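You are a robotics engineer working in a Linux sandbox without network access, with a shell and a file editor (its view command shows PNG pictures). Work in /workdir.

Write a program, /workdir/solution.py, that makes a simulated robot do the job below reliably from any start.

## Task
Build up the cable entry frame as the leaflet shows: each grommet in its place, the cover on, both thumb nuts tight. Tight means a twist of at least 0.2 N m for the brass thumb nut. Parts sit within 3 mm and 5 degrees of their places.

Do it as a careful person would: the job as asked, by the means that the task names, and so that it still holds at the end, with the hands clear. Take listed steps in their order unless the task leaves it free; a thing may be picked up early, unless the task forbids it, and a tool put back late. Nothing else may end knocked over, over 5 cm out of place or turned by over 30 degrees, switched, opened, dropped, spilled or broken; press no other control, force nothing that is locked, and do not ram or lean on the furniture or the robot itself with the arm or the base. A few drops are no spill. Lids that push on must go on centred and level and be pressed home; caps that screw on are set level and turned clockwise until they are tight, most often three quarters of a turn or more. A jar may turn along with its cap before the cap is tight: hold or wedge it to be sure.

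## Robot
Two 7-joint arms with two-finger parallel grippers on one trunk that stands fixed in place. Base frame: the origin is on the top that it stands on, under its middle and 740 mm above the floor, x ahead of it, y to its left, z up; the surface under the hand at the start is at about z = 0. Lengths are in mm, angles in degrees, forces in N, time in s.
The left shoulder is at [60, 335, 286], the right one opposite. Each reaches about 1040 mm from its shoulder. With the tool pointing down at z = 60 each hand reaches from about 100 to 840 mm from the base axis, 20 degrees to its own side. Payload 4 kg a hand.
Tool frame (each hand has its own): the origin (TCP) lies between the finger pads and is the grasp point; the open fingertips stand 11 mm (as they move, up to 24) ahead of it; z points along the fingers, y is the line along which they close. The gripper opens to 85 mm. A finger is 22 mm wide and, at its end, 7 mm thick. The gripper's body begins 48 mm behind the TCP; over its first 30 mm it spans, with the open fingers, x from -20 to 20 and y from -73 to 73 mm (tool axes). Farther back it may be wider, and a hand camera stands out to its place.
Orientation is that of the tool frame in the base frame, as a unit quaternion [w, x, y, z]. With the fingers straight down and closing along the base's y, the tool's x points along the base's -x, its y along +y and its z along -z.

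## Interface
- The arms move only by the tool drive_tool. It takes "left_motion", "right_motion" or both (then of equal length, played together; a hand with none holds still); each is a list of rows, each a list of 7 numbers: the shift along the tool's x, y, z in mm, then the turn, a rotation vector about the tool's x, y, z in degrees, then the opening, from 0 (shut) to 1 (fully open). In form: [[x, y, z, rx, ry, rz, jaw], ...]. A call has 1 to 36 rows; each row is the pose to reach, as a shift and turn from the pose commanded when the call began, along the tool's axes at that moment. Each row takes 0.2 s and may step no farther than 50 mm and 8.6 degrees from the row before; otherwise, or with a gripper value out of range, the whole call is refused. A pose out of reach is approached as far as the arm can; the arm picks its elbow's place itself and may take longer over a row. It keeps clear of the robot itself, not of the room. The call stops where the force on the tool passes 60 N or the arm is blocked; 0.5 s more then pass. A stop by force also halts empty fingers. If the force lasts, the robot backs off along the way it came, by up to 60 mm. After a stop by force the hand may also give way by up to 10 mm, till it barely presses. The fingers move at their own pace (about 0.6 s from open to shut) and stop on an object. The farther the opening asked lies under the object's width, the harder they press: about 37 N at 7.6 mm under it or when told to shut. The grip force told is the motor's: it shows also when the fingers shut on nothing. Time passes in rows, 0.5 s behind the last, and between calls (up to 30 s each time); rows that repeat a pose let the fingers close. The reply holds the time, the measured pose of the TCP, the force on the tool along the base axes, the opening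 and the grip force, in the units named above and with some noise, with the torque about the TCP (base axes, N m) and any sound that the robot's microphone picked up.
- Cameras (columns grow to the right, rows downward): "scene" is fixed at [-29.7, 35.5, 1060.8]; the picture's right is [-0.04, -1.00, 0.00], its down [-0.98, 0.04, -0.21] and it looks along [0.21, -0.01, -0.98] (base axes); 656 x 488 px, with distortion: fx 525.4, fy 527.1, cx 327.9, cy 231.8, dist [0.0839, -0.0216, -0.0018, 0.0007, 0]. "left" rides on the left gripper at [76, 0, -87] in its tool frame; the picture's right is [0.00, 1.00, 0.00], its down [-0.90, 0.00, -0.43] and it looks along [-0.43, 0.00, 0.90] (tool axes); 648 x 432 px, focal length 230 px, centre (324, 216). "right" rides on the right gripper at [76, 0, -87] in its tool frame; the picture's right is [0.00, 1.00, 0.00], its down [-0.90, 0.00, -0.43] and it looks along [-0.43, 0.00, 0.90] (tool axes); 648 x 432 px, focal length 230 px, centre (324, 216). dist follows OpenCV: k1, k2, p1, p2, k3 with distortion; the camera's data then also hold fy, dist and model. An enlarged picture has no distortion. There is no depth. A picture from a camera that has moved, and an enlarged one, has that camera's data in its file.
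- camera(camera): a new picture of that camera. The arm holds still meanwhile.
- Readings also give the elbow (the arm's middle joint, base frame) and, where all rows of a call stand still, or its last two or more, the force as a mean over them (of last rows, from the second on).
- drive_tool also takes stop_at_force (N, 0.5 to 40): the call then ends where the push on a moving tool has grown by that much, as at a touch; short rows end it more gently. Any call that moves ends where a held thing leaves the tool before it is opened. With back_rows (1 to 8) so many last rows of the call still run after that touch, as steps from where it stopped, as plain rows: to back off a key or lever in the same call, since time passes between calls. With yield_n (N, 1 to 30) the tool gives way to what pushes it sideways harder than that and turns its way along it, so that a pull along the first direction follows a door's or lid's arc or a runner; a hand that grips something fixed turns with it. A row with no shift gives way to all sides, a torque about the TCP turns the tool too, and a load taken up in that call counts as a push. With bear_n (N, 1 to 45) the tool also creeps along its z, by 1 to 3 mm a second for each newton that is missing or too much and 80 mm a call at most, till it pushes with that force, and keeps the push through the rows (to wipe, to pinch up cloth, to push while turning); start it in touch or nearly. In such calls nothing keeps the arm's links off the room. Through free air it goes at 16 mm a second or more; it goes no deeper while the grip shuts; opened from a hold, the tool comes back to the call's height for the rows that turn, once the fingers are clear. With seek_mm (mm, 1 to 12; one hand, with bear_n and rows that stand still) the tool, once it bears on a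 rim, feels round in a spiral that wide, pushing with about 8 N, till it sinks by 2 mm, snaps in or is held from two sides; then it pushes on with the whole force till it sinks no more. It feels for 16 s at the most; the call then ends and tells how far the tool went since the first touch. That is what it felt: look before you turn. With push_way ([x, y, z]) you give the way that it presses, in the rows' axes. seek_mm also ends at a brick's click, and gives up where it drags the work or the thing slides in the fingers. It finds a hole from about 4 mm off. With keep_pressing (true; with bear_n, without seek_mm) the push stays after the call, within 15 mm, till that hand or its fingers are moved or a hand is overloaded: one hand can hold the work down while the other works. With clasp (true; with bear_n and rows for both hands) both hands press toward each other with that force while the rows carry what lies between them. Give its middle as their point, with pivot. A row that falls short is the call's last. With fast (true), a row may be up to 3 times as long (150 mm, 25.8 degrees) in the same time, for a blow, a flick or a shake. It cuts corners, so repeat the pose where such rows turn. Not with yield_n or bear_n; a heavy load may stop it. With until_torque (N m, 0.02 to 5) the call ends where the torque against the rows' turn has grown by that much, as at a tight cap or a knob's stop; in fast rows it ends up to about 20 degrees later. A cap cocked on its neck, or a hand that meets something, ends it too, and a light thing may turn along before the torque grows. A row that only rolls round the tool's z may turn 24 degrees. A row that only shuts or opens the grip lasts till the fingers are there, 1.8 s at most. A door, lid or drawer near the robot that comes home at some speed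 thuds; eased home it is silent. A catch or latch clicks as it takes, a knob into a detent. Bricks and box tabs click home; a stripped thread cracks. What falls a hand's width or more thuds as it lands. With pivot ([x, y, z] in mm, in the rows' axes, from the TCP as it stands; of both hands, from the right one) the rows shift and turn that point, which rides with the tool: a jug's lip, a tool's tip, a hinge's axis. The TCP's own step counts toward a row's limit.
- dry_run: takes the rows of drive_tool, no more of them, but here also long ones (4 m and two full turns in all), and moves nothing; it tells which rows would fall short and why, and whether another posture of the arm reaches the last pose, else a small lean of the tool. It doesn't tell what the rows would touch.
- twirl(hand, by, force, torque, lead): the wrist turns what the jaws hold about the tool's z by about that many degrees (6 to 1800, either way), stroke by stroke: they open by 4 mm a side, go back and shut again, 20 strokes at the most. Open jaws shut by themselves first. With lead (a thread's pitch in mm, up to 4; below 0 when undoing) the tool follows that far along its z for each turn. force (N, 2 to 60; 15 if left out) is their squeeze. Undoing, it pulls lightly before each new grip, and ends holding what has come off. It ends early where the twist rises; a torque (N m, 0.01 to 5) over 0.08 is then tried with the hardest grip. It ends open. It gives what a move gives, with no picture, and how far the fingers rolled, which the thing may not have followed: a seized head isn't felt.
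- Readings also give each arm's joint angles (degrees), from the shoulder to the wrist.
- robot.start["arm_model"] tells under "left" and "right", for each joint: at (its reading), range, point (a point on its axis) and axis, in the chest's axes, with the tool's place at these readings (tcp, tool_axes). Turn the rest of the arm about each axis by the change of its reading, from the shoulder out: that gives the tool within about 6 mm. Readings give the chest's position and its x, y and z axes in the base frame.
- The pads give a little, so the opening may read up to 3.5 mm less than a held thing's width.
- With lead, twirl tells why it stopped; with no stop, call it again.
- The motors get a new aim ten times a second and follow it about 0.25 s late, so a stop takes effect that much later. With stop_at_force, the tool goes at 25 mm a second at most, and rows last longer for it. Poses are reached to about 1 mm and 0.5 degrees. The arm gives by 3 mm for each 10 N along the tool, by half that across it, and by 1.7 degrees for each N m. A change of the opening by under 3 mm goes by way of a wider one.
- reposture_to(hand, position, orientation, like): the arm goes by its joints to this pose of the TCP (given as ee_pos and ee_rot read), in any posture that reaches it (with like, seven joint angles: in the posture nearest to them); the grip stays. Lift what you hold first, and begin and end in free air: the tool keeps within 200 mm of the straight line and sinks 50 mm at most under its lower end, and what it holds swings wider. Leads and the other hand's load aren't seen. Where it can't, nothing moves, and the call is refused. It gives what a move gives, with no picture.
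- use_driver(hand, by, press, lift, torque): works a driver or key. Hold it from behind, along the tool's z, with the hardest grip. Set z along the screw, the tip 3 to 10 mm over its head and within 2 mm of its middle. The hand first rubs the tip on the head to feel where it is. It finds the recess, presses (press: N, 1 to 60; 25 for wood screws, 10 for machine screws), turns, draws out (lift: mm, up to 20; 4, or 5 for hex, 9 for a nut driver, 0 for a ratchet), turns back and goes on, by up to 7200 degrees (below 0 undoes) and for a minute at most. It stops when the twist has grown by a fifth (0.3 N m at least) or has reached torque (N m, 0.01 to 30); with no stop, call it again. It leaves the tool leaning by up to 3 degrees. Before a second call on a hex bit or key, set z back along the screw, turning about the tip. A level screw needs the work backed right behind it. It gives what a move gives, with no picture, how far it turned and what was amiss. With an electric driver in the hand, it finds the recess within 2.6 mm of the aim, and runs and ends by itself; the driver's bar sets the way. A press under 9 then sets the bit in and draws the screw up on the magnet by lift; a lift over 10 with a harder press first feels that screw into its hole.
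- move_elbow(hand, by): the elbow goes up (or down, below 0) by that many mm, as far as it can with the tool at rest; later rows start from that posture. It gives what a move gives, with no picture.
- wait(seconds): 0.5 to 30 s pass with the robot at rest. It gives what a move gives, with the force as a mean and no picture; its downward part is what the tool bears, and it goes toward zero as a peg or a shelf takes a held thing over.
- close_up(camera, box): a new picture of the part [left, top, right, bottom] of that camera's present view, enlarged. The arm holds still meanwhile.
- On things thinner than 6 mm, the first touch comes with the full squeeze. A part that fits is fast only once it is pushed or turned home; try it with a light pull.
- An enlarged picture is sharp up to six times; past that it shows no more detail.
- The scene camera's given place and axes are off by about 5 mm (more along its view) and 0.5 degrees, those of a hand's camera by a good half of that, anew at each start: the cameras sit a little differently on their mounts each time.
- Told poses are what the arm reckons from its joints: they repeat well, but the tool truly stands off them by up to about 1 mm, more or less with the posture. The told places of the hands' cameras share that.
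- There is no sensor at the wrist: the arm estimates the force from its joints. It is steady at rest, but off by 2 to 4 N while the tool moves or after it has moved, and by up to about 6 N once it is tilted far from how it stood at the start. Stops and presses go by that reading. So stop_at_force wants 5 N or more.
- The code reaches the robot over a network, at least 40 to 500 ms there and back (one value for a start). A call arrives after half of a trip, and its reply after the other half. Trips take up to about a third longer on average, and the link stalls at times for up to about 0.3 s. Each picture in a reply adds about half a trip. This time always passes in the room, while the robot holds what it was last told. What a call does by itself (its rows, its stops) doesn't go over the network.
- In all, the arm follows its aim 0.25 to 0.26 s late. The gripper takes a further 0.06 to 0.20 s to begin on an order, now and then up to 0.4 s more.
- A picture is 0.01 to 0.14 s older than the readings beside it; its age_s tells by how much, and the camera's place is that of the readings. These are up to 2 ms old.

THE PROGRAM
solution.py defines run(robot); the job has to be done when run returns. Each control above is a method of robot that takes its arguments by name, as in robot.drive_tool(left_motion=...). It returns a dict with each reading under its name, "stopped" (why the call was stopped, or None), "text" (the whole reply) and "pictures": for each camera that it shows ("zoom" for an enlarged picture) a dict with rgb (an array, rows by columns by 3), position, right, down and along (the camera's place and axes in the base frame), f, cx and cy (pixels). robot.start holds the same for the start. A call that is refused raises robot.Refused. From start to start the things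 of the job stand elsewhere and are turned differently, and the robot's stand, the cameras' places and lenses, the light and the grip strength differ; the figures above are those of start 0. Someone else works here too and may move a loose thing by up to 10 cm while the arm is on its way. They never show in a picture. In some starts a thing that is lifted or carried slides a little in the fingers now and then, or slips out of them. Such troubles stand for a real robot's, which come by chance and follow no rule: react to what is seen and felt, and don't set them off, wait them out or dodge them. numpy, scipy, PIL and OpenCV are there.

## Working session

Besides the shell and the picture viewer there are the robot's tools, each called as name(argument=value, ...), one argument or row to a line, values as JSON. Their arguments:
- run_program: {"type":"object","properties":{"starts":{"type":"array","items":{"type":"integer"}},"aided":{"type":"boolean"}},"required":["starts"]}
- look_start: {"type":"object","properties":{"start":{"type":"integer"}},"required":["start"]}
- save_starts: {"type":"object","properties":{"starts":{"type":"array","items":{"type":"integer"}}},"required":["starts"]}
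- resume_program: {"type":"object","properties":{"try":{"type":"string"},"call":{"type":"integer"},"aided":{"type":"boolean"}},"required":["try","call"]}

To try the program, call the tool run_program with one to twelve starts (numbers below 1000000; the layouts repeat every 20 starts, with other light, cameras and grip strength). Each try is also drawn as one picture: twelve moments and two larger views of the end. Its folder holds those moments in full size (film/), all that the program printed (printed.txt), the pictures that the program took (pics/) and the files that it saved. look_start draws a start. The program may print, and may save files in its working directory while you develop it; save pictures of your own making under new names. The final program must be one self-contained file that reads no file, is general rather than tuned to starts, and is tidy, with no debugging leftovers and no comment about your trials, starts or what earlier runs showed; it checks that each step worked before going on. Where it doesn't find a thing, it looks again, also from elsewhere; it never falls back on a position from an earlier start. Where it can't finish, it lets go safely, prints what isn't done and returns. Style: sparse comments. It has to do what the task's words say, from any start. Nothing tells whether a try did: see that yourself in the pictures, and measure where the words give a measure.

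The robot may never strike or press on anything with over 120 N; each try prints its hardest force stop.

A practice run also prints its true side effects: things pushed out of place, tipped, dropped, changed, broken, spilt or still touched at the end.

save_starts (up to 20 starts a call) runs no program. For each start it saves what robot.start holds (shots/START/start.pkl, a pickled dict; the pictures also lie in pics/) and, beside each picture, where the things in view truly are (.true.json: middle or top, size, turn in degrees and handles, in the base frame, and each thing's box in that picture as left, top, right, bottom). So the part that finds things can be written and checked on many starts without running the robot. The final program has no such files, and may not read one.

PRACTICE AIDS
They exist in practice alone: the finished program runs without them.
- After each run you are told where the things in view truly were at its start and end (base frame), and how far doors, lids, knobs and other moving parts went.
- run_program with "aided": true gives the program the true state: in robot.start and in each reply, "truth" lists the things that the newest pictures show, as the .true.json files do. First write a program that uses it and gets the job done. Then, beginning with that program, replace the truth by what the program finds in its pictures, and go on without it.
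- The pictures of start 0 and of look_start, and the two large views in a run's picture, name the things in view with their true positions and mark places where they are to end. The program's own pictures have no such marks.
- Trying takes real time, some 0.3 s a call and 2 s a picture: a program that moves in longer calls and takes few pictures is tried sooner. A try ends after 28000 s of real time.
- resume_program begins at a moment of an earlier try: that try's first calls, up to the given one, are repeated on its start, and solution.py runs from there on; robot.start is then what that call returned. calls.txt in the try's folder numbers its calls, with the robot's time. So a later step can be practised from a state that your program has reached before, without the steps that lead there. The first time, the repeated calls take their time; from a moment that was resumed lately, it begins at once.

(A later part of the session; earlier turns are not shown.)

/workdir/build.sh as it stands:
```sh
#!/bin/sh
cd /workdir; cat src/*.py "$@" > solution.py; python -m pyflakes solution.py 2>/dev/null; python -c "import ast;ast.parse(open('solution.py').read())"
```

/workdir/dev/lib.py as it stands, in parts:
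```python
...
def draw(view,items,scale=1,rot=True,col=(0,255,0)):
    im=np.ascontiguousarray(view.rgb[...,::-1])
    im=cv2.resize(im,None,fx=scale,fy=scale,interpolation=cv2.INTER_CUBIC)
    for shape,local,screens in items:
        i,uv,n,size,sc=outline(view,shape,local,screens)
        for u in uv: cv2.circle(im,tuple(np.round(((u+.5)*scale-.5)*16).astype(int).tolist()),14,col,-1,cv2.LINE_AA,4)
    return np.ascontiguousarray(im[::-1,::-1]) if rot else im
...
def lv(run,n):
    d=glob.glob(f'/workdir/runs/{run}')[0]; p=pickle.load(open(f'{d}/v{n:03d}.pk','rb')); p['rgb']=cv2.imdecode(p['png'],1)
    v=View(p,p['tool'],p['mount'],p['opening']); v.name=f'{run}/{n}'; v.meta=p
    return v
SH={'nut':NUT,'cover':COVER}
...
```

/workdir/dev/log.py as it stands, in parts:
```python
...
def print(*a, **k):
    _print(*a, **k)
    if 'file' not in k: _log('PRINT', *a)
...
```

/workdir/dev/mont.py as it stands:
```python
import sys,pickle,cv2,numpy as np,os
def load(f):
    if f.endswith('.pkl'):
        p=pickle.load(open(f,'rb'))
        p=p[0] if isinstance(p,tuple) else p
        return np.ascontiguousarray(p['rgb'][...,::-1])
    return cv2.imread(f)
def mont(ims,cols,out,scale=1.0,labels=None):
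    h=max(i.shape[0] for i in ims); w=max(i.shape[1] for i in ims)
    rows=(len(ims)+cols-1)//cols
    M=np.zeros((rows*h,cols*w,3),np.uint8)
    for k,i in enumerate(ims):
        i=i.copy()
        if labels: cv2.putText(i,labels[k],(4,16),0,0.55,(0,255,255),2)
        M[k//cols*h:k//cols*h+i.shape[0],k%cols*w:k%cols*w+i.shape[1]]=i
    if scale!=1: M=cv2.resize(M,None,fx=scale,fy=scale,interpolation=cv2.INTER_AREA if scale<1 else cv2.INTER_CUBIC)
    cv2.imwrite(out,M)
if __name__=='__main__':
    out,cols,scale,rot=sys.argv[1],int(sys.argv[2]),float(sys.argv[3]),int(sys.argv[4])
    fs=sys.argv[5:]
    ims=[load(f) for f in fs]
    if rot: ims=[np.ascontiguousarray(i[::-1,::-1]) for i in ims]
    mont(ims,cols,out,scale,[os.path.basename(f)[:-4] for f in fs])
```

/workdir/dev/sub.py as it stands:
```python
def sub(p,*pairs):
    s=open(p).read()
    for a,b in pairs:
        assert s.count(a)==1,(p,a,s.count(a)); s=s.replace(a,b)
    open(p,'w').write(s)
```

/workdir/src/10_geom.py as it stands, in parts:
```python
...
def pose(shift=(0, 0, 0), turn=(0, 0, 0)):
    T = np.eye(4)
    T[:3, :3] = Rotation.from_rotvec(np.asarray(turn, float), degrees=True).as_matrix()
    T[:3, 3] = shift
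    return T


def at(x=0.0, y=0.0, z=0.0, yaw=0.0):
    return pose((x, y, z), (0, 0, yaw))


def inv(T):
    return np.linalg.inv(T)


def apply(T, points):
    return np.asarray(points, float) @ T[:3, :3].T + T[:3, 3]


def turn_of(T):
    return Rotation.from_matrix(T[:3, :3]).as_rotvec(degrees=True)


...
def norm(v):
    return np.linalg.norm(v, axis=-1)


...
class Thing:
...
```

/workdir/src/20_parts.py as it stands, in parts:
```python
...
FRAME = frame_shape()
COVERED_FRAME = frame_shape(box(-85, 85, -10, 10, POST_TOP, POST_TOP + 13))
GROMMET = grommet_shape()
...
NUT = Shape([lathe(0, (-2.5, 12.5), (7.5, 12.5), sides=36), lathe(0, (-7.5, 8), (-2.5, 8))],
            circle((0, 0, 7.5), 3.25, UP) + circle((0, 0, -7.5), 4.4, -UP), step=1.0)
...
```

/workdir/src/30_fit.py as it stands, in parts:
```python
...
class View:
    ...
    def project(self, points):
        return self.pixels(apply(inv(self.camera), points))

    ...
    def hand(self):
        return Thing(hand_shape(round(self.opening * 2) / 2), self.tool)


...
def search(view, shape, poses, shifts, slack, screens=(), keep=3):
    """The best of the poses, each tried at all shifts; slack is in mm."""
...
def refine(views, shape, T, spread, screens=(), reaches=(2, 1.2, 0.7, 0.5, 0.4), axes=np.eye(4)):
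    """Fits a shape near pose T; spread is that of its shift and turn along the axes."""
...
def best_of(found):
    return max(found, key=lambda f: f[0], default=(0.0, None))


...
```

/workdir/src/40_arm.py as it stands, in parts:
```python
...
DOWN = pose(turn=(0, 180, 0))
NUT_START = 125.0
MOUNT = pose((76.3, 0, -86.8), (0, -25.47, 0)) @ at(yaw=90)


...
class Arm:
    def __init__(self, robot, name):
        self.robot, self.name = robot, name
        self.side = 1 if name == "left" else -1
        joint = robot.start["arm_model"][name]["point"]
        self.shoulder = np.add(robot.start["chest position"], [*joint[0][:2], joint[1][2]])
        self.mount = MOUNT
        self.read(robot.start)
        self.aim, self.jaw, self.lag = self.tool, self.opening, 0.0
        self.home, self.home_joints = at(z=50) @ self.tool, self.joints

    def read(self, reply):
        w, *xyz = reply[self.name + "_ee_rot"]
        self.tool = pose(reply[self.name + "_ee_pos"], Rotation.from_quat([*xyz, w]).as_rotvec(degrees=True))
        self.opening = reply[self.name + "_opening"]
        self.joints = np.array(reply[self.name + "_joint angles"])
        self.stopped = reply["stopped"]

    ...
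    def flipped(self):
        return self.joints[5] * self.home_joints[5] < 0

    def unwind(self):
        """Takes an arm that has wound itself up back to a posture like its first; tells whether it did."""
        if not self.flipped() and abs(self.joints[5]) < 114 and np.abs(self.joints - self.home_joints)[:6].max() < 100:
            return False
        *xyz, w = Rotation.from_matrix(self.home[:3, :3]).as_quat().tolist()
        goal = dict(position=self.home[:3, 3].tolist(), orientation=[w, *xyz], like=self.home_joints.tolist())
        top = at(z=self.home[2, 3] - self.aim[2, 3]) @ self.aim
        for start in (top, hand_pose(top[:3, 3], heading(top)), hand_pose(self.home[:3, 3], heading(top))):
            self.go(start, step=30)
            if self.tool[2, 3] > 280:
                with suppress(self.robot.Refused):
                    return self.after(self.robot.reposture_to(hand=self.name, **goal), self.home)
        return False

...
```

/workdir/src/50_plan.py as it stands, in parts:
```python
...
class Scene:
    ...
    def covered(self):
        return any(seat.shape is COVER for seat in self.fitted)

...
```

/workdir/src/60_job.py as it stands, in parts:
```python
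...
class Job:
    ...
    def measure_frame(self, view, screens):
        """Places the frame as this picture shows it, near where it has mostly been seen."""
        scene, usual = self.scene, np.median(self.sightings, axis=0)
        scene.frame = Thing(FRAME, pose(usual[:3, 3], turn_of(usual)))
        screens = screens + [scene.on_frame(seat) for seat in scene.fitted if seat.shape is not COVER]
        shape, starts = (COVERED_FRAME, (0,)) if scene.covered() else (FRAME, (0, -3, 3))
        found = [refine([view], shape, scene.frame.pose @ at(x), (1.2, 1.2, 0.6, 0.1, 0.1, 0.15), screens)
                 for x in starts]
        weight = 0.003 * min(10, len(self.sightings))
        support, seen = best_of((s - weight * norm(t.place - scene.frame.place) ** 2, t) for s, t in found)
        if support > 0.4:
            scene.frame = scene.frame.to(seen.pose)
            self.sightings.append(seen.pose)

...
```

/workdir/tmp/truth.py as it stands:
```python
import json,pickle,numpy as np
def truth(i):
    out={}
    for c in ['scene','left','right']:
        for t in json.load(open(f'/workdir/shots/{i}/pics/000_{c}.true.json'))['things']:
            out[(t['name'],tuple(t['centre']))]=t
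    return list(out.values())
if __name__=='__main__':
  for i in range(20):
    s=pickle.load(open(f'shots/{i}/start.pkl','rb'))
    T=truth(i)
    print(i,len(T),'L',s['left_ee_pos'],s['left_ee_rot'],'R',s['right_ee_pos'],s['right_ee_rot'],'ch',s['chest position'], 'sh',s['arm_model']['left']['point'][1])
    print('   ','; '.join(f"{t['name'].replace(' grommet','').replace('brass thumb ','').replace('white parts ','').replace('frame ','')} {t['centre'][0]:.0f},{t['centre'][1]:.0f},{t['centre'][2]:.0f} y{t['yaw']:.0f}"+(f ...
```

View /workdir/tmp/a.png

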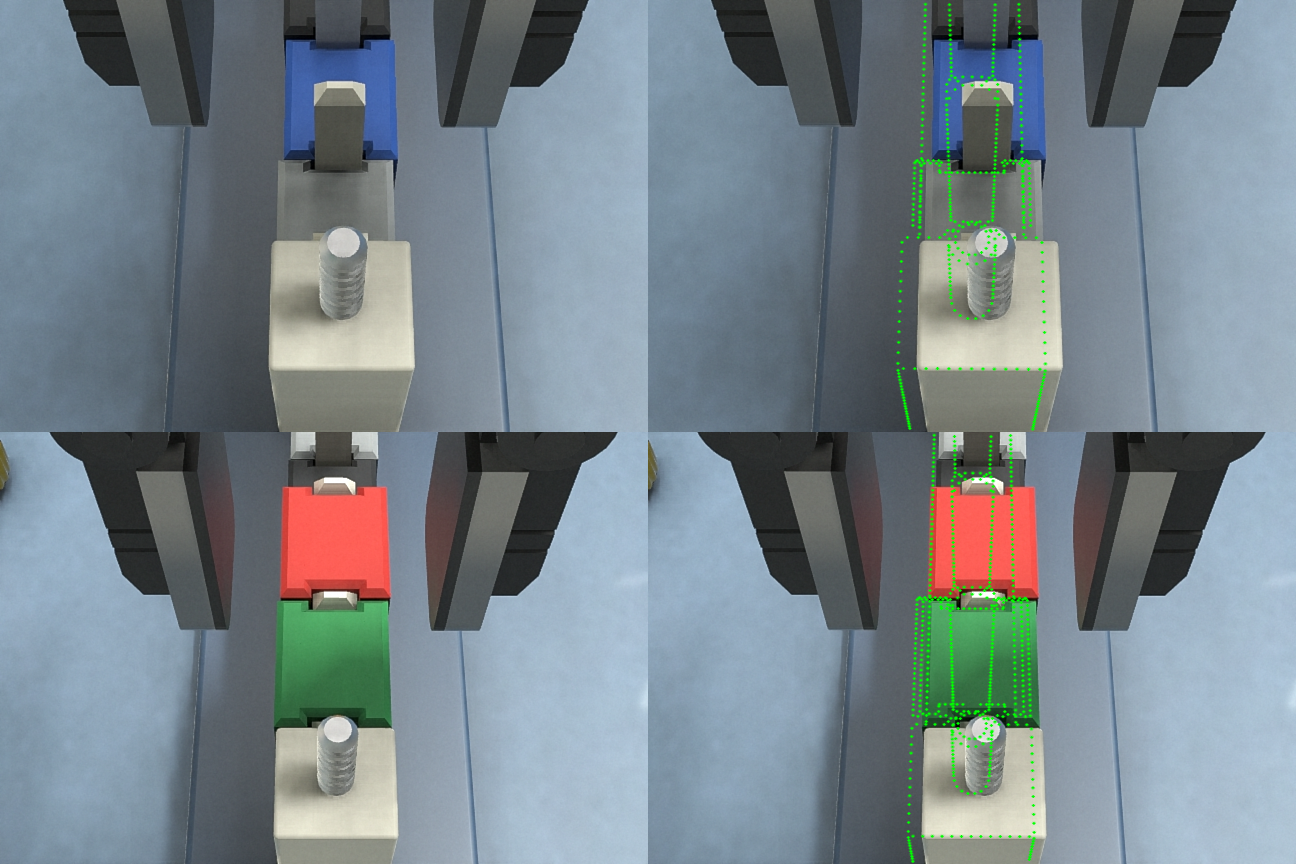

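```bash
cd /workdir && for r in runs/022_* runs/026_* runs/027_* runs/028_* runs/029_*; do echo -n "$(basename $r | cut -c10-):$(grep -c reposture $r/calls.txt)/$(grep -c dry_run $r/calls.txt) "; done; echo; cat dev/log.py | head -90; grep -h UNREACHED runs/02[269]_*/log.txt | grep -o "(row [0-9]*: [^;(]*" | sed 's/(row [0-9]*: //' | sort | uniq -c | sort -rn
```

```text
75:0/70 76:1/67 77:1/72 78:0/84 79:0/77 80:1/67 81:4/65 82:1/60 83:0/363 84:3/77 85:0/71 86:0/75 103:0/65 109:1/85 114:3/73 118:1/66 87:1/67 88:1/60 89:2/68 90:1/58 91:0/80 92:1/69 93:1/66 94:1/123 120:1/55 121:1/74 122:1/57 123:0/54 124:5/78 125:0/63 126:2/77 127:1/58 128:1/58 129:1/111 130:0/56 131:1/76 132:1/70 133:1/69 134:2/60 135:2/68 136:0/79 137:0/78 138:2/64 139:3/81 140:1/66 141:0/58 142:0/209 143:0/53 129:1/60 135:2/79 136:1/62 142:1/114 

import pickle as _pk, time as _time, traceback as _tb
np.set_printoptions(precision=1, suppress=True, linewidth=250)
_LOG = open('log.txt', 'w'); _META = []; _J = {}
def _log(*a):
    print('%6.1f %5.0f' % (_J.get('t', 0), _time.process_time()), *a, file=_LOG, flush=True)
def _d(x):
    if isinstance(x, Thing): return f'<{x.kind} {x.place} yaw{yaw_of(x.pose):.1f} z{np.round(x.pose[2, :3], 2).tolist()} s{x.support:.2f}>'
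    if isinstance(x, Grasp): return f'<grasp {x.arm.name} {_d(x.tool)} w{x.width:.0f} j{x.jaw:.0f} direct={x.direct}>'
    if isinstance(x, Arm): return x.name
    if isinstance(x, View): return f'view{x.number}'
    if isinstance(x, np.ndarray) and x.shape == (4, 4): return f'[{x[:3, 3]} h{heading(x):.1f} {lean_of(x)[:2]}]'
    if isinstance(x, (tuple, list)): return '(' + ', '.join(map(_d, x)) + ')'
    if isinstance(x, float): return '%.2f' % x
    return str(x)[:80]
def _wrap(owner, name, before=False, after=None):
    f = getattr(owner, name) if owner else globals()[name]
    def g(*a, **k):
        if before: _log('>', name, _d(list(a[1:] if owner else a)))
        r = f(*a, **k)
        if after: _log('  =', name, after(r, *a))
        return r
    setattr(owner, name, g) if owner else globals().__setitem__(name, g)
def _read(self, reply, f=Arm.read):
    f(self, reply); self.reply = reply; _J['t'] = reply['time_s']
Arm.read = _read
def _look(self, *a, f=Arm.look, **k):
    v = f(self, *a, **k); v.number = len(_META)
    job = _J['job']
    _META.append(dict(png=cv2.imencode('.png', v.rgb)[1], f=v.f, cx=v.centre[0] + .5, cy=v.centre[1] + .5, tool=v.tool, mount=v.mount, opening=v.opening, arm=self.name,
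                      load=None if job.load is None else (job.load.kind, job.load.pose), frame=job.scene.frame and job.scene.frame.pose, fitted=[(s.kind, s.pose) for s in job.scene.fitted]))
    _pk.dump(_META[-1], open(f'v{v.number:03d}.pk', 'wb')); _META[-1] = None
    _log('  look', v.number, self.name, 'f%.0f' % v.f)
    return v
Arm.look = _look
_wrap(Arm, 'follow', after=lambda r, a, poses: f"{a.name} {len(poses)} {_d(a.tool)} err{a.tool[:3, 3] - poses[-1][:3, 3]} F{a.reply[a.name + '_force']} Tz{a.reply[a.name + '_torque'][2]} o{a.opening} g{a.reply[a.name + '_grasp_force']} q{np.round(a.joints).astype(int).tolist()} {'' if r else 'FAILED'} {(a.stopped or '')[:90]} {a.reply.get('sound', '')}")
def _reaches(self, goals, f=Arm.reaches):
    dry = self.robot.dry_run; texts = []
    class R:
        Refused = self.robot.Refused
        def dry_run(_, **k):
            try: r = dry(**k)
            except Exception as e: texts.append('REFUSED ' + str(e)); raise
            texts.append(r['text']); return r
    robot, self.robot = self.robot, R()
    try: r = f(self, goals)
    finally: self.robot = robot
    if not r: _log('  UNREACHED', self.name, _d(goals), texts)
    return r
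Arm.reaches = _reaches
for _n in ('take', 'insert', 'put_down', 'tighten', 'survey', 'park', 'release', 'clear_hand', 'search_frame', 'reach_for_nut', 'drag_out'): _wrap(Job, _n, True)
_wrap(Job, 'survey', after=lambda r, j: '\n      '.join(map(_d, [j.scene.frame, *j.scene.furniture, *j.scene.loose])))
_wrap(Job, 'choose', after=lambda r, *a: _d(r))
_wrap(Job, 'plan', after=lambda r, *a: _d(r))
_wrap(Job, 'insert', after=lambda r, *a: r)
_wrap(Job, 'start_thread', after=lambda r, *a: r)
_wrap(Job, 'tighten', after=lambda r, *a: r)
_wrap(Arm, 'resists', after=lambda r, a, t: f'{r} {(a.stopped or "")[:100]}')
_wrap(None, 'over_seat', after=lambda r, v, s, *a: '%.2f h %.2f %s' % (r[0], r[1].place[2] - s.place[2], _d(s)))
_wrap(None, 'find_strays', after=lambda r, *a: _d(r) + str(dict(a[3])))
def _unwind(self, f=Arm.unwind):
    q = self.joints; r = f(self)
    if q is not self.joints: _log('  UNWIND', self.name, q, '->', self.joints, r, _d(self.tool))
    return r
Arm.unwind = _unwind
_wrap(Job, 'look_again', after=lambda r, j, a, p: _d(p))
_wrap(Job, 'measure_load', after=lambda r, j, v: f'{j.load.place} lean {np.round(j.load.pose[:2, 2] * 57.3, 1)}')
_wrap(Job, 'measure_frame', after=lambda r, j, *a: _d(j.scene.frame))
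_wrap(None, 'in_hand', after=lambda r, *a: '%.2f' % r[0])
_wrap(None, 'find_mount', after=lambda r, *a: '%.2f' % r[0])
_wrap(None, 'shows_mark', after=lambda r, *a: r)
def _refine(views, shape, *a, f=refine, **k):
    r = f(views, shape, *a, **k)
    if shape is FRAME and r[0] > 0.3: _log('    frame fit %.2f' % r[0], _d(r[1]))
    return r
refine = _refine
def _recognise(view, *a, f=recognise, **k):
    r = f(view, *a, **k)
    if view.tool[2, 3] < 235 or r[0] > 0.5 and view.tool[2, 3] < 250: _log('    recognise', _d(r))
    return r
recognise = _recognise
def _init(self, robot, f=Job.__init__):
    f(self, robot); _J['job'] = self
Job.__init__ = _init
_print = print
def print(*a, **k):
    _print(*a, **k)
    if 'file' not in k: _log('PRINT', *a)
_run = run
def run(robot):
     22 joint 1 at its end 
     15 the arm would meet the other arm
     12 the arm would meet the robot's body
     10 joint 1, 7 at its end 
      5 joint 4 at its end 
      4 joint 6, 7 at its end 
      1 joint 3, 7 at its end 
```

```bash
cd /workdir && cat > tmp/ed.py <<'E'
exec(open('dev/sub.py').read())
sub('src/40_arm.py',
("""NUT_START = 125.0
""","""NUT_START = 125.0
EASY_JOINTS = (0, 20, 0, 85, 0, 80)
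"""),
("self.home, self.home_joints = at(z=50) @ self.tool, self.joints","self.home, self.home_joints = at(z=50) @ self.tool, np.r_[EASY_JOINTS, self.joints[6]]"),
("return self.joints[5] * self.home_joints[5] < 0","return self.joints[5] < 0"),
("back to a posture like its first;","back to an easy posture;"))
sub('src/60_job.py',
("""        shape, starts = (COVERED_FRAME, (0,)) if scene.covered() else (FRAME, (0, -3, 3))
        found = [refine([view], shape, scene.frame.pose @ at(x), (1.2, 1.2, 0.6, 0.1, 0.1, 0.15), screens)
                 for x in starts]
""","""        shape, along = (COVERED_FRAME, (0,)) if scene.covered() else (FRAME, (0, -3, 3))
        found = [refine([view], shape, scene.frame.pose @ start, (1.2, 1.2, 0.6, 0.1, 0.1, 0.15), screens)
                 for start in (*map(at, along), at(y=-2), at(y=2))]
"""))
E
python tmp/ed.py
cat > tmp/m2.py <<'E'
exec(open('dev/lib.py').read())
import re
tot=0
for run in sys.argv[1:]:
    n=None; sight=[]; out=[]; sups=[]
    for l in open(f'runs/{run}/log.txt'):
        m=re.search(r' look (\d+) ',l)
        if m: n=int(m[1])
        if '= measure_frame' in l:
            v=lv(run,n); m=v.meta
            if not sight: sight=[m['frame']]
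            u=np.median(sight,axis=0); F=pose(u[:3,3],turn_of(u))
            fitted=[Thing(SH.get(k,GROMMET),F@T,k) for k,T in m['fitted']]
            cov=any(t.kind=='cover' for t in fitted)
            scr=[t for t in fitted if t.kind!='cover']
            if m['load']: scr.append(Thing(SH.get(m['load'][0],GROMMET),v.tool@m['load'][1]))
            shape,al=(COVERED_FRAME,(0,)) if cov else (FRAME,(0,-3,3))
            f=[refine([v],shape,F@s,(1.2,1.2,.6,.1,.1,.15),scr) for s in (*map(at,al),at(y=-2),at(y=2))]
            w=.003*min(10,len(sight)); f=[(s-w*norm(t.place-F[:3,3])**2,t) for s,t in f]
            a,b=best_of(f[:-2]),best_of(f)
            if norm(a[1].place-b[1].place)>.35 or b[0]<.45: out.append(f"  v{n} {m['arm']} cov{int(cov)} load{int(bool(m['load']))} old {a[0]:.2f} {a[1].place-F[:3,3]} new {b[0]:.2f} {b[1].place-F[:3,3]}")
            if b[0]>.4: sight.append(b[1].pose)
            sups.append(b[0])
    print(run,len(sups),'median %.2f'%np.median(sups),*out,sep='\n' if 0 else ' | ',flush=True)
E
export OMP_NUM_THREADS=1 OPENBLAS_NUM_THREADS=1; (timeout 560 python tmp/m2.py 029_start135 029_start142 029_start129 029_start136 $(cd runs; ls -d 026_* | head -10) > tmp/o1.txt 2>&1 &  timeout 560 python tmp/m2.py $(cd runs; ls -d 022_* ; ls -d 026_* | tail -2) > tmp/o2.txt 2>&1; wait); cat tmp/o1.txt tmp/o2.txt | sed 's/ |   /\n   /g' | cut -c1-150
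```

```text
029_start135 | 29 | median 0.76
   v33 right cov0 load1 old 0.34 [-0.7  -0.04 -0.02] new 0.60 [-2.6  -0.08 -0.19]
   v34 right cov0 load1 old 0.30 [-0.2   0.09 -0.03] new 0.64 [-2.29  0.05 -0.17]
   v35 right cov0 load0 old 0.28 [-0.8   0.17 -0.06] new 0.73 [-2.27  0.07 -0.47]
   v55 right cov0 load1 old 0.37 [-0.69  0.14  0.02] new 0.63 [-2.06  0.06 -0.19]
   v56 right cov0 load0 old 0.46 [-1.11  0.29 -0.07] new 0.70 [-1.93  0.2  -0.41]
   v72 right cov0 load1 old 0.53 [ 0.13  0.18 -0.14] new 0.85 [-1.92  0.19 -0.22]
   v73 right cov0 load0 old 0.45 [-0.32  0.26 -0.21] new 0.59 [-2.08  0.22 -0.28]
   v76 left cov0 load0 old 0.31 [-0.35 -0.25 -0.07] new 0.31 [-0.44 -0.22 -0.07]
029_start142 | 27 | median 0.83
   v68 right cov0 load0 old 0.28 [0.6  0.   0.12] new 0.29 [-1.25  0.03 -0.1 ]
   v88 right cov1 load0 old 0.60 [ 0.99 -0.48  0.17] new 0.68 [ 1.22 -0.53 -0.11]
029_start129 | 26 | median 0.81
   v50 left cov0 load0 old 0.34 [-0.31 -0.58  0.04] new 0.34 [-0.31 -0.58  0.04]
029_start136 | 26 | median 0.81
   v51 right cov0 load0 old 0.23 [ 0.22 -0.12  0.01] new 0.23 [ 0.22 -0.12  0.01]
026_start103 | 27 | median 0.80
   v56 left cov0 load0 old 0.24 [ 0.15 -0.1  -0.13] new 0.24 [ 0.15 -0.1  -0.13]
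026_start109 | 27 | median 0.76
   v59 left cov0 load0 old 0.28 [-0.31 -0.39 -0.1 ] new 0.28 [-0.31 -0.39 -0.1 ]
026_start114 | 26 | median 0.83
   v59 right cov0 load0 old 0.28 [ 0.58 -0.58  0.05] new 0.28 [ 0.58 -0.58  0.05]
026_start118 | 26 | median 0.85
   v51 left cov0 load0 old 0.28 [ 0.25 -0.28  0.02] new 0.28 [ 0.25 -0.28  0.02]
026_start87 | 26 | median 0.80
   v59 left cov0 load0 old 0.26 [ 0.08  0.16 -0.08] new 0.26 [ 0.08  0.16 -0.08]
   v62 left cov1 load0 old 0.43 [-0.16 -0.31 -0.12] new 0.53 [0.8  0.25 0.15]
026_start88 | 26 | median 0.84
   v54 left cov0 load0 old 0.24 [ 0.66 -0.28  0.  ] new 0.24 [ 0.66 -0.28  0.  ]
   v56 left cov1 load1 old 0.56 [ 0.5  -0.5   0.14] new 0.59 [-0.78 -0.63 -0.02]
026_start89 | 26 | median 0.83
   v53 left cov0 load0 old 0.30 [ 0.12 -0.27  0.13] new 0.30 [ 0.12 -0.27  0.13]
   v59 left cov1 load0 old 0.46 [-0.94 -0.53  0.19] new 0.47 [-1.12 -0.23 -0.08]
026_start90 | 26 | median 0.80
   v48 right cov0 load0 old 0.24 [-0.37 -0.29  0.07] new 0.24 [-0.37 -0.29  0.07]
026_start91 | 26 | median 0.82
   v52 left cov0 load0 old 0.29 [-0.12 -0.43  0.  ] new 0.29 [-0.12 -0.43  0.  ]
026_start92 | 26 | median 0.82
   v59 left cov0 load0 old 0.24 [-0.67 -0.15 -0.01] new 0.24 [-0.67 -0.15 -0.01]
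022_start75 | 26 | median 0.86
   v50 left cov0 load0 old 0.27 [ 0.16 -0.31 -0.12] new 0.27 [ 0.16 -0.31 -0.12]
022_start76 | 28 | median 0.83
   v55 right cov0 load0 old 0.28 [ 0.47 -0.12  0.05] new 0.28 [ 0.47 -0.12  0.05]
   v60 right cov1 load1 old 0.69 [-0.14  0.08 -0.15] new 0.84 [ 0.41  0.13 -0.72]
022_start77 | 26 | median 0.84
   v55 left cov0 load0 old 0.25 [-0.49 -0.07  0.01] new 0.25 [-0.49 -0.07  0.01]
022_start78 | 30 | median 0.76
   v41 right cov0 load0 old 0.43 [ 0.87  0.15 -0.01] new 0.43 [ 0.87  0.15 -0.01]
   v45 right cov0 load0 old 0.39 [0.32 0.22 0.09] new 0.39 [0.32 0.22 0.09]
   v53 left cov0 load0 old 0.21 [-0.33 -0.12 -0.11] new 0.23 [-0.96  0.1  -0.06]
022_start79 | 27 | median 0.84
   v53 right cov0 load0 old 0.28 [0.44 0.12 0.01] new 0.28 [0.44 0.12 0.01]
   v58 right cov1 load0 old 0.57 [-0.06 -0.01  0.16] new 0.72 [ 0.48  0.04 -0.52]
022_start80 | 26 | median 0.84
   v57 right cov0 load0 old 0.34 [-0.17  0.09  0.19] new 0.34 [-0.17  0.09  0.19]
022_start81 | 26 | median 0.88
   v55 right cov0 load0 old 0.33 [ 0.   -0.16  0.12] new 0.33 [ 0.   -0.16  0.12]
022_start82 | 26 | median 0.86
   v48 right cov0 load0 old 0.26 [-0.11 -0.09  0.14] new 0.26 [-0.11 -0.09  0.14]
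022_start83 | 30 | median 0.83
   v388 right cov0 load0 old 0.32 [-0.31 -0.51 -0.04] new 0.32 [-0.31 -0.51 -0.04]
022_start84 | 26 | median 0.83
   v63 left cov0 load0 old 0.26 [-0.63 -0.13  0.01] new 0.26 [-0.63 -0.13  0.01]
022_start85 | 27 | median 0.69
   v49 left cov0 load0 old 0.26 [ 0.26 -0.37  0.03] new 0.26 [ 0.26 -0.37  0.03]
022_start86 | 28 | median 0.78
   v48 left cov0 load1 old 0.43 [0.22 0.88 0.06] new 0.78 [-1.59  0.9   0.15]
   v49 left cov0 load1 old 0.46 [ 0.19  0.53 -0.12] new 0.81 [-1.58  0.55 -0.13]
   v50 left cov0 load0 old 0.47 [0.1  0.52 0.01] new 0.65 [-1.66  0.55 -0.05]
   v53 left cov0 load0 old 0.49 [-0.64  0.38  0.08] new 0.68 [-1.36  0.34  0.1 ]
   v61 left cov0 load0 old 0.23 [0.12 0.2  0.06] new 0.26 [-1.68  0.25 -0.1 ]
026_start93 | 27 | median 0.74
   v56 left cov0 load0 old 0.22 [-0.28 -0.22 -0.02] new 0.22 [-0.28 -0.22 -0.02]
026_start94 | 36 | median 0.85
   v116 left cov0 load0 old 0.30 [ 0.44 -0.28 -0.05] new 0.30 [ 0.44 -0.28 -0.05]
```

```bash
cd /workdir && cat > tmp/q.py <<'E'
exec(open('dev/lib.py').read())
ims=[]
for run,n in (('026_start88',56),('022_start76',60),('026_start87',62)):
    v=lv(run,n); m=v.meta; F=m['frame']
    scr=[Thing(SH.get(k,GROMMET),F@T,k) for k,T in m['fitted'] if k!='cover']
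    if m['load']: scr.append(Thing(NUT,v.tool@m['load'][1]))
    f=[refine([v],COVERED_FRAME,F@s,(1.2,1.2,.6,.1,.1,.15),scr) for s in (at(),at(y=-2),at(y=2))]
    for s,t in f:
        print(run,n,'%.2f'%s,t.place)
        im=draw(v,[(COVERED_FRAME,inv(v.camera)@t.pose,scr+[v.hand()])],scale=2)
        studs=apply(t.pose,[(-75,0,93),(75,0,93)]); uv=v.project(studs); uv=uv[np.argmin(norm(uv-v.centre))]
        c=np.round(np.array([1296,864])-2*uv).astype(int)
        im=cv2.copyMakeBorder(im,300,300,300,300,0)[c[1]+300-216:c[1]+300+216,c[0]+300-300:c[0]+300+300].copy()
        cv2.putText(im,'%s %.2f'%(run,s),(5,20),0,.7,(0,255,255),2); ims.append(im)
mont(ims,3,'tmp/a.png')
E
python tmp/q.py
```

```text
026_start88 56 0.58 [310.1   39.19  -0.1 ]
026_start88 56 0.60 [308.82  39.05  -0.26]
026_start88 56 0.37 [311.11  39.08  -0.18]
022_start76 60 0.69 [209.77  -9.97  -0.35]
022_start76 60 0.68 [209.55  -9.99  -0.09]
022_start76 60 0.90 [210.34  -9.92  -0.95]
026_start87 62 0.47 [259.67 -10.64   0.11]
026_start87 62 0.39 [258.53 -11.27   0.24]
026_start87 62 0.35 [263.04 -10.63   0.11]
```

View /workdir/tmp/a.png

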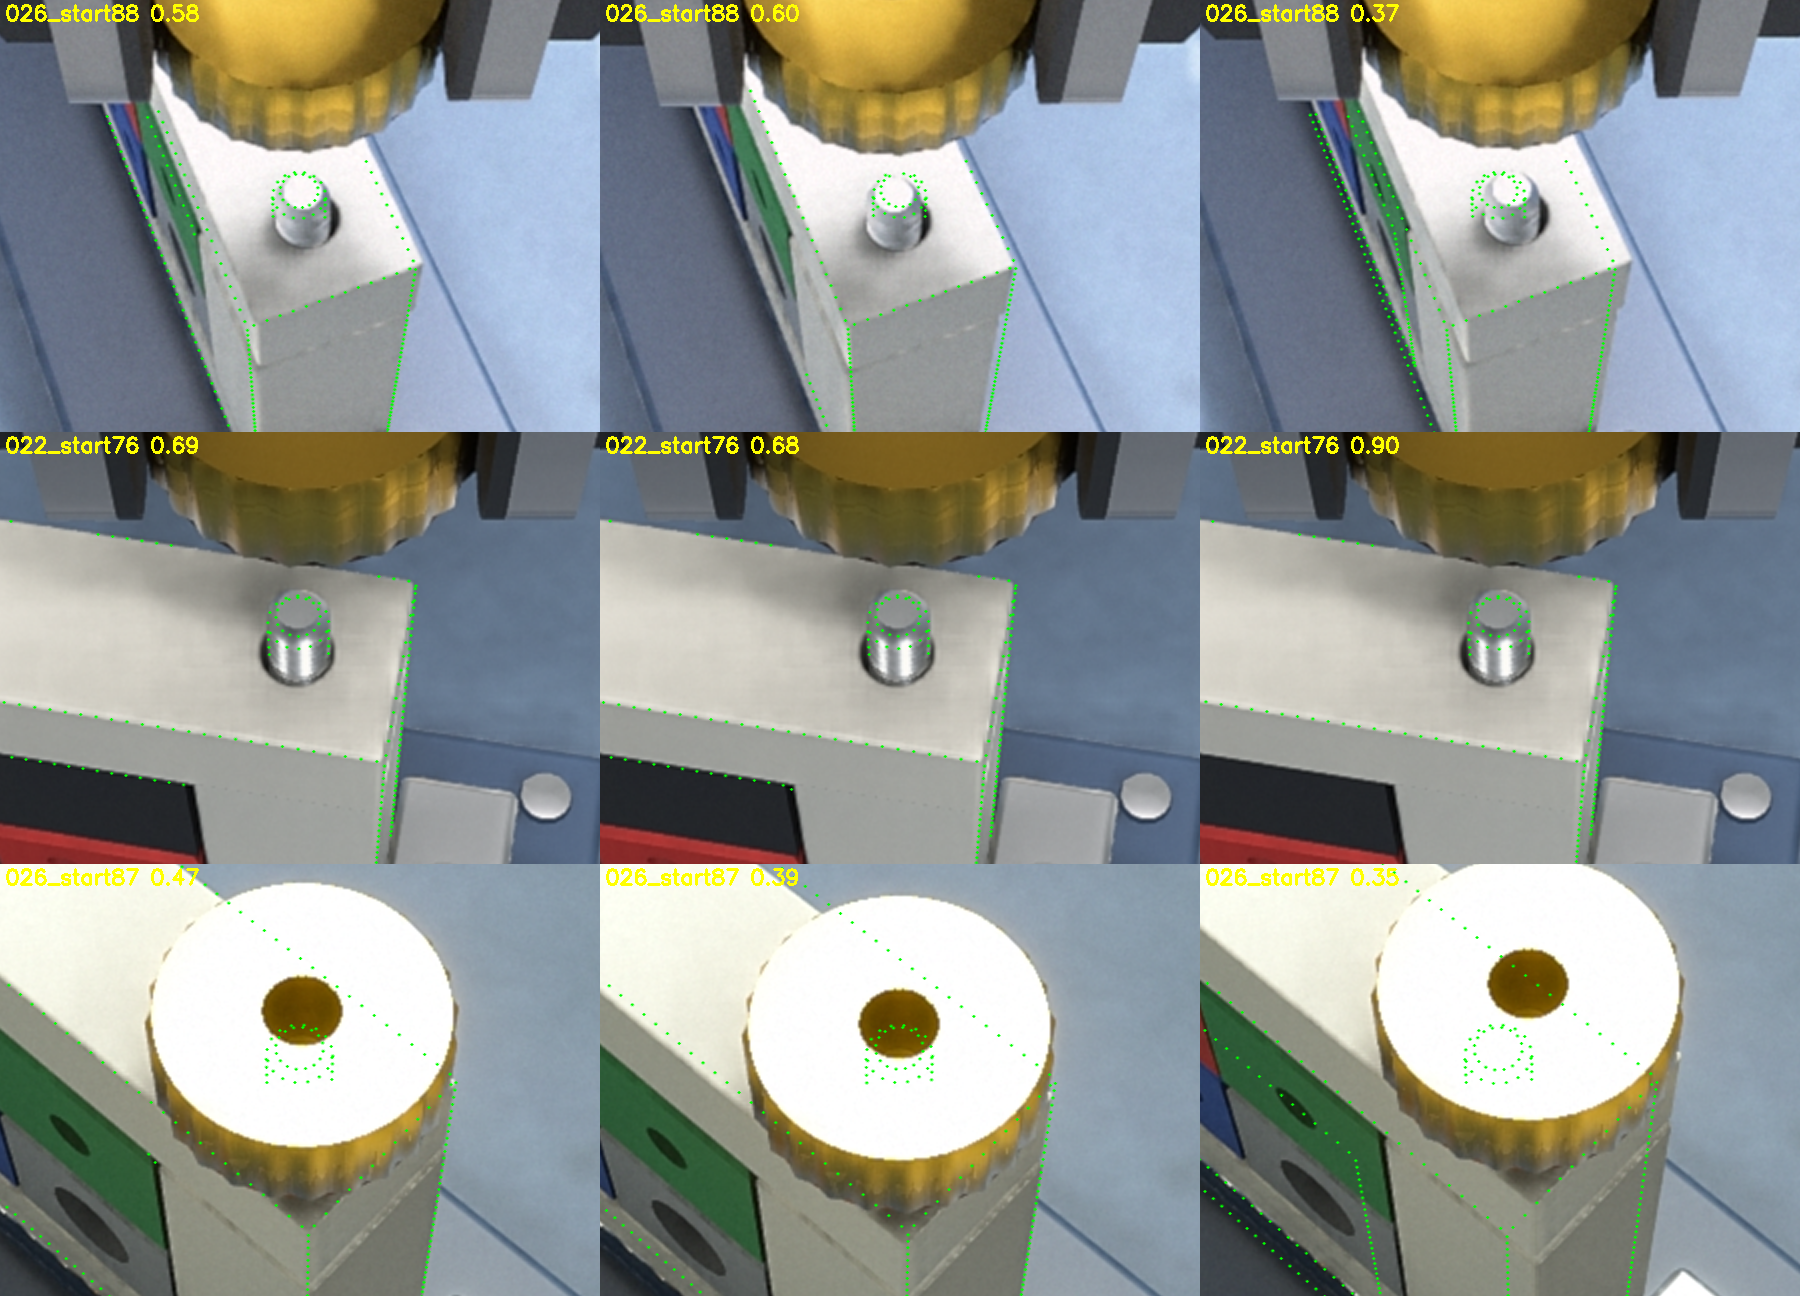

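```bash
cd /workdir && cat > tmp/ed.py <<'E'
exec(open('dev/sub.py').read())
sub('src/60_job.py',
("""        found = [refine([view], shape, scene.frame.pose @ start, (1.2, 1.2, 0.6, 0.1, 0.1, 0.15), screens)
                 for start in (*map(at, along), at(y=-2), at(y=2))]
        weight = 0.003 * min(10, len(self.sightings))
        support, seen = best_of((s - weight * norm(t.place - scene.frame.place) ** 2, t) for s, t in found)
""","""        weight, found = 0.003 * min(10, len(self.sightings)), []
        for x, y in [(x, 0) for x in along] + [(0, -2), (0, 2)]:
            support, seen = refine([view], shape, scene.frame.pose @ at(x, y), (1.2, 1.2, 0.6, 0.1, 0.1, 0.15), screens)
            found.append((support - 0.04 * abs(y) - weight * norm(seen.place - scene.frame.place) ** 2, seen))
        support, seen = best_of(found)
"""))
E
python tmp/ed.py; awk 'length>120' src/*.py; ./build.sh dev/log.py; diff <(cat src/*.py) bak/final_028.py
```

```text
785d784
< EASY_JOINTS = (0, 20, 0, 85, 0, 80)
816c815
<         self.home, self.home_joints = at(z=50) @ self.tool, np.r_[EASY_JOINTS, self.joints[6]]
---
>         self.home, self.home_joints = at(z=50) @ self.tool, self.joints
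929c928
<         return self.joints[5] < 0
---
>         return self.joints[5] * self.home_joints[5] < 0
932c931
<         """Takes an arm that has wound itself up back to an easy posture; tells whether it did."""
---
>         """Takes an arm that has wound itself up back to a posture like its first; tells whether it did."""
1539,1544c1538,1542
<         shape, along = (COVERED_FRAME, (0,)) if scene.covered() else (FRAME, (0, -3, 3))
<         weight, found = 0.003 * min(10, len(self.sightings)), []
<         for x, y in [(x, 0) for x in along] + [(0, -2), (0, 2)]:
<             support, seen = refine([view], shape, scene.frame.pose @ at(x, y), (1.2, 1.2, 0.6, 0.1, 0.1, 0.15), screens)
<             found.append((support - 0.04 * abs(y) - weight * norm(seen.place - scene.frame.place) ** 2, seen))
<         support, seen = best_of(found)
---
>         shape, starts = (COVERED_FRAME, (0,)) if scene.covered() else (FRAME, (0, -3, 3))
>         found = [refine([view], shape, scene.frame.pose @ at(x), (1.2, 1.2, 0.6, 0.1, 0.1, 0.15), screens)
>                  for x in starts]
>         weight = 0.003 * min(10, len(self.sightings))
>         support, seen = best_of((s - weight * norm(t.place - scene.frame.place) ** 2, t) for s, t in found)
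```

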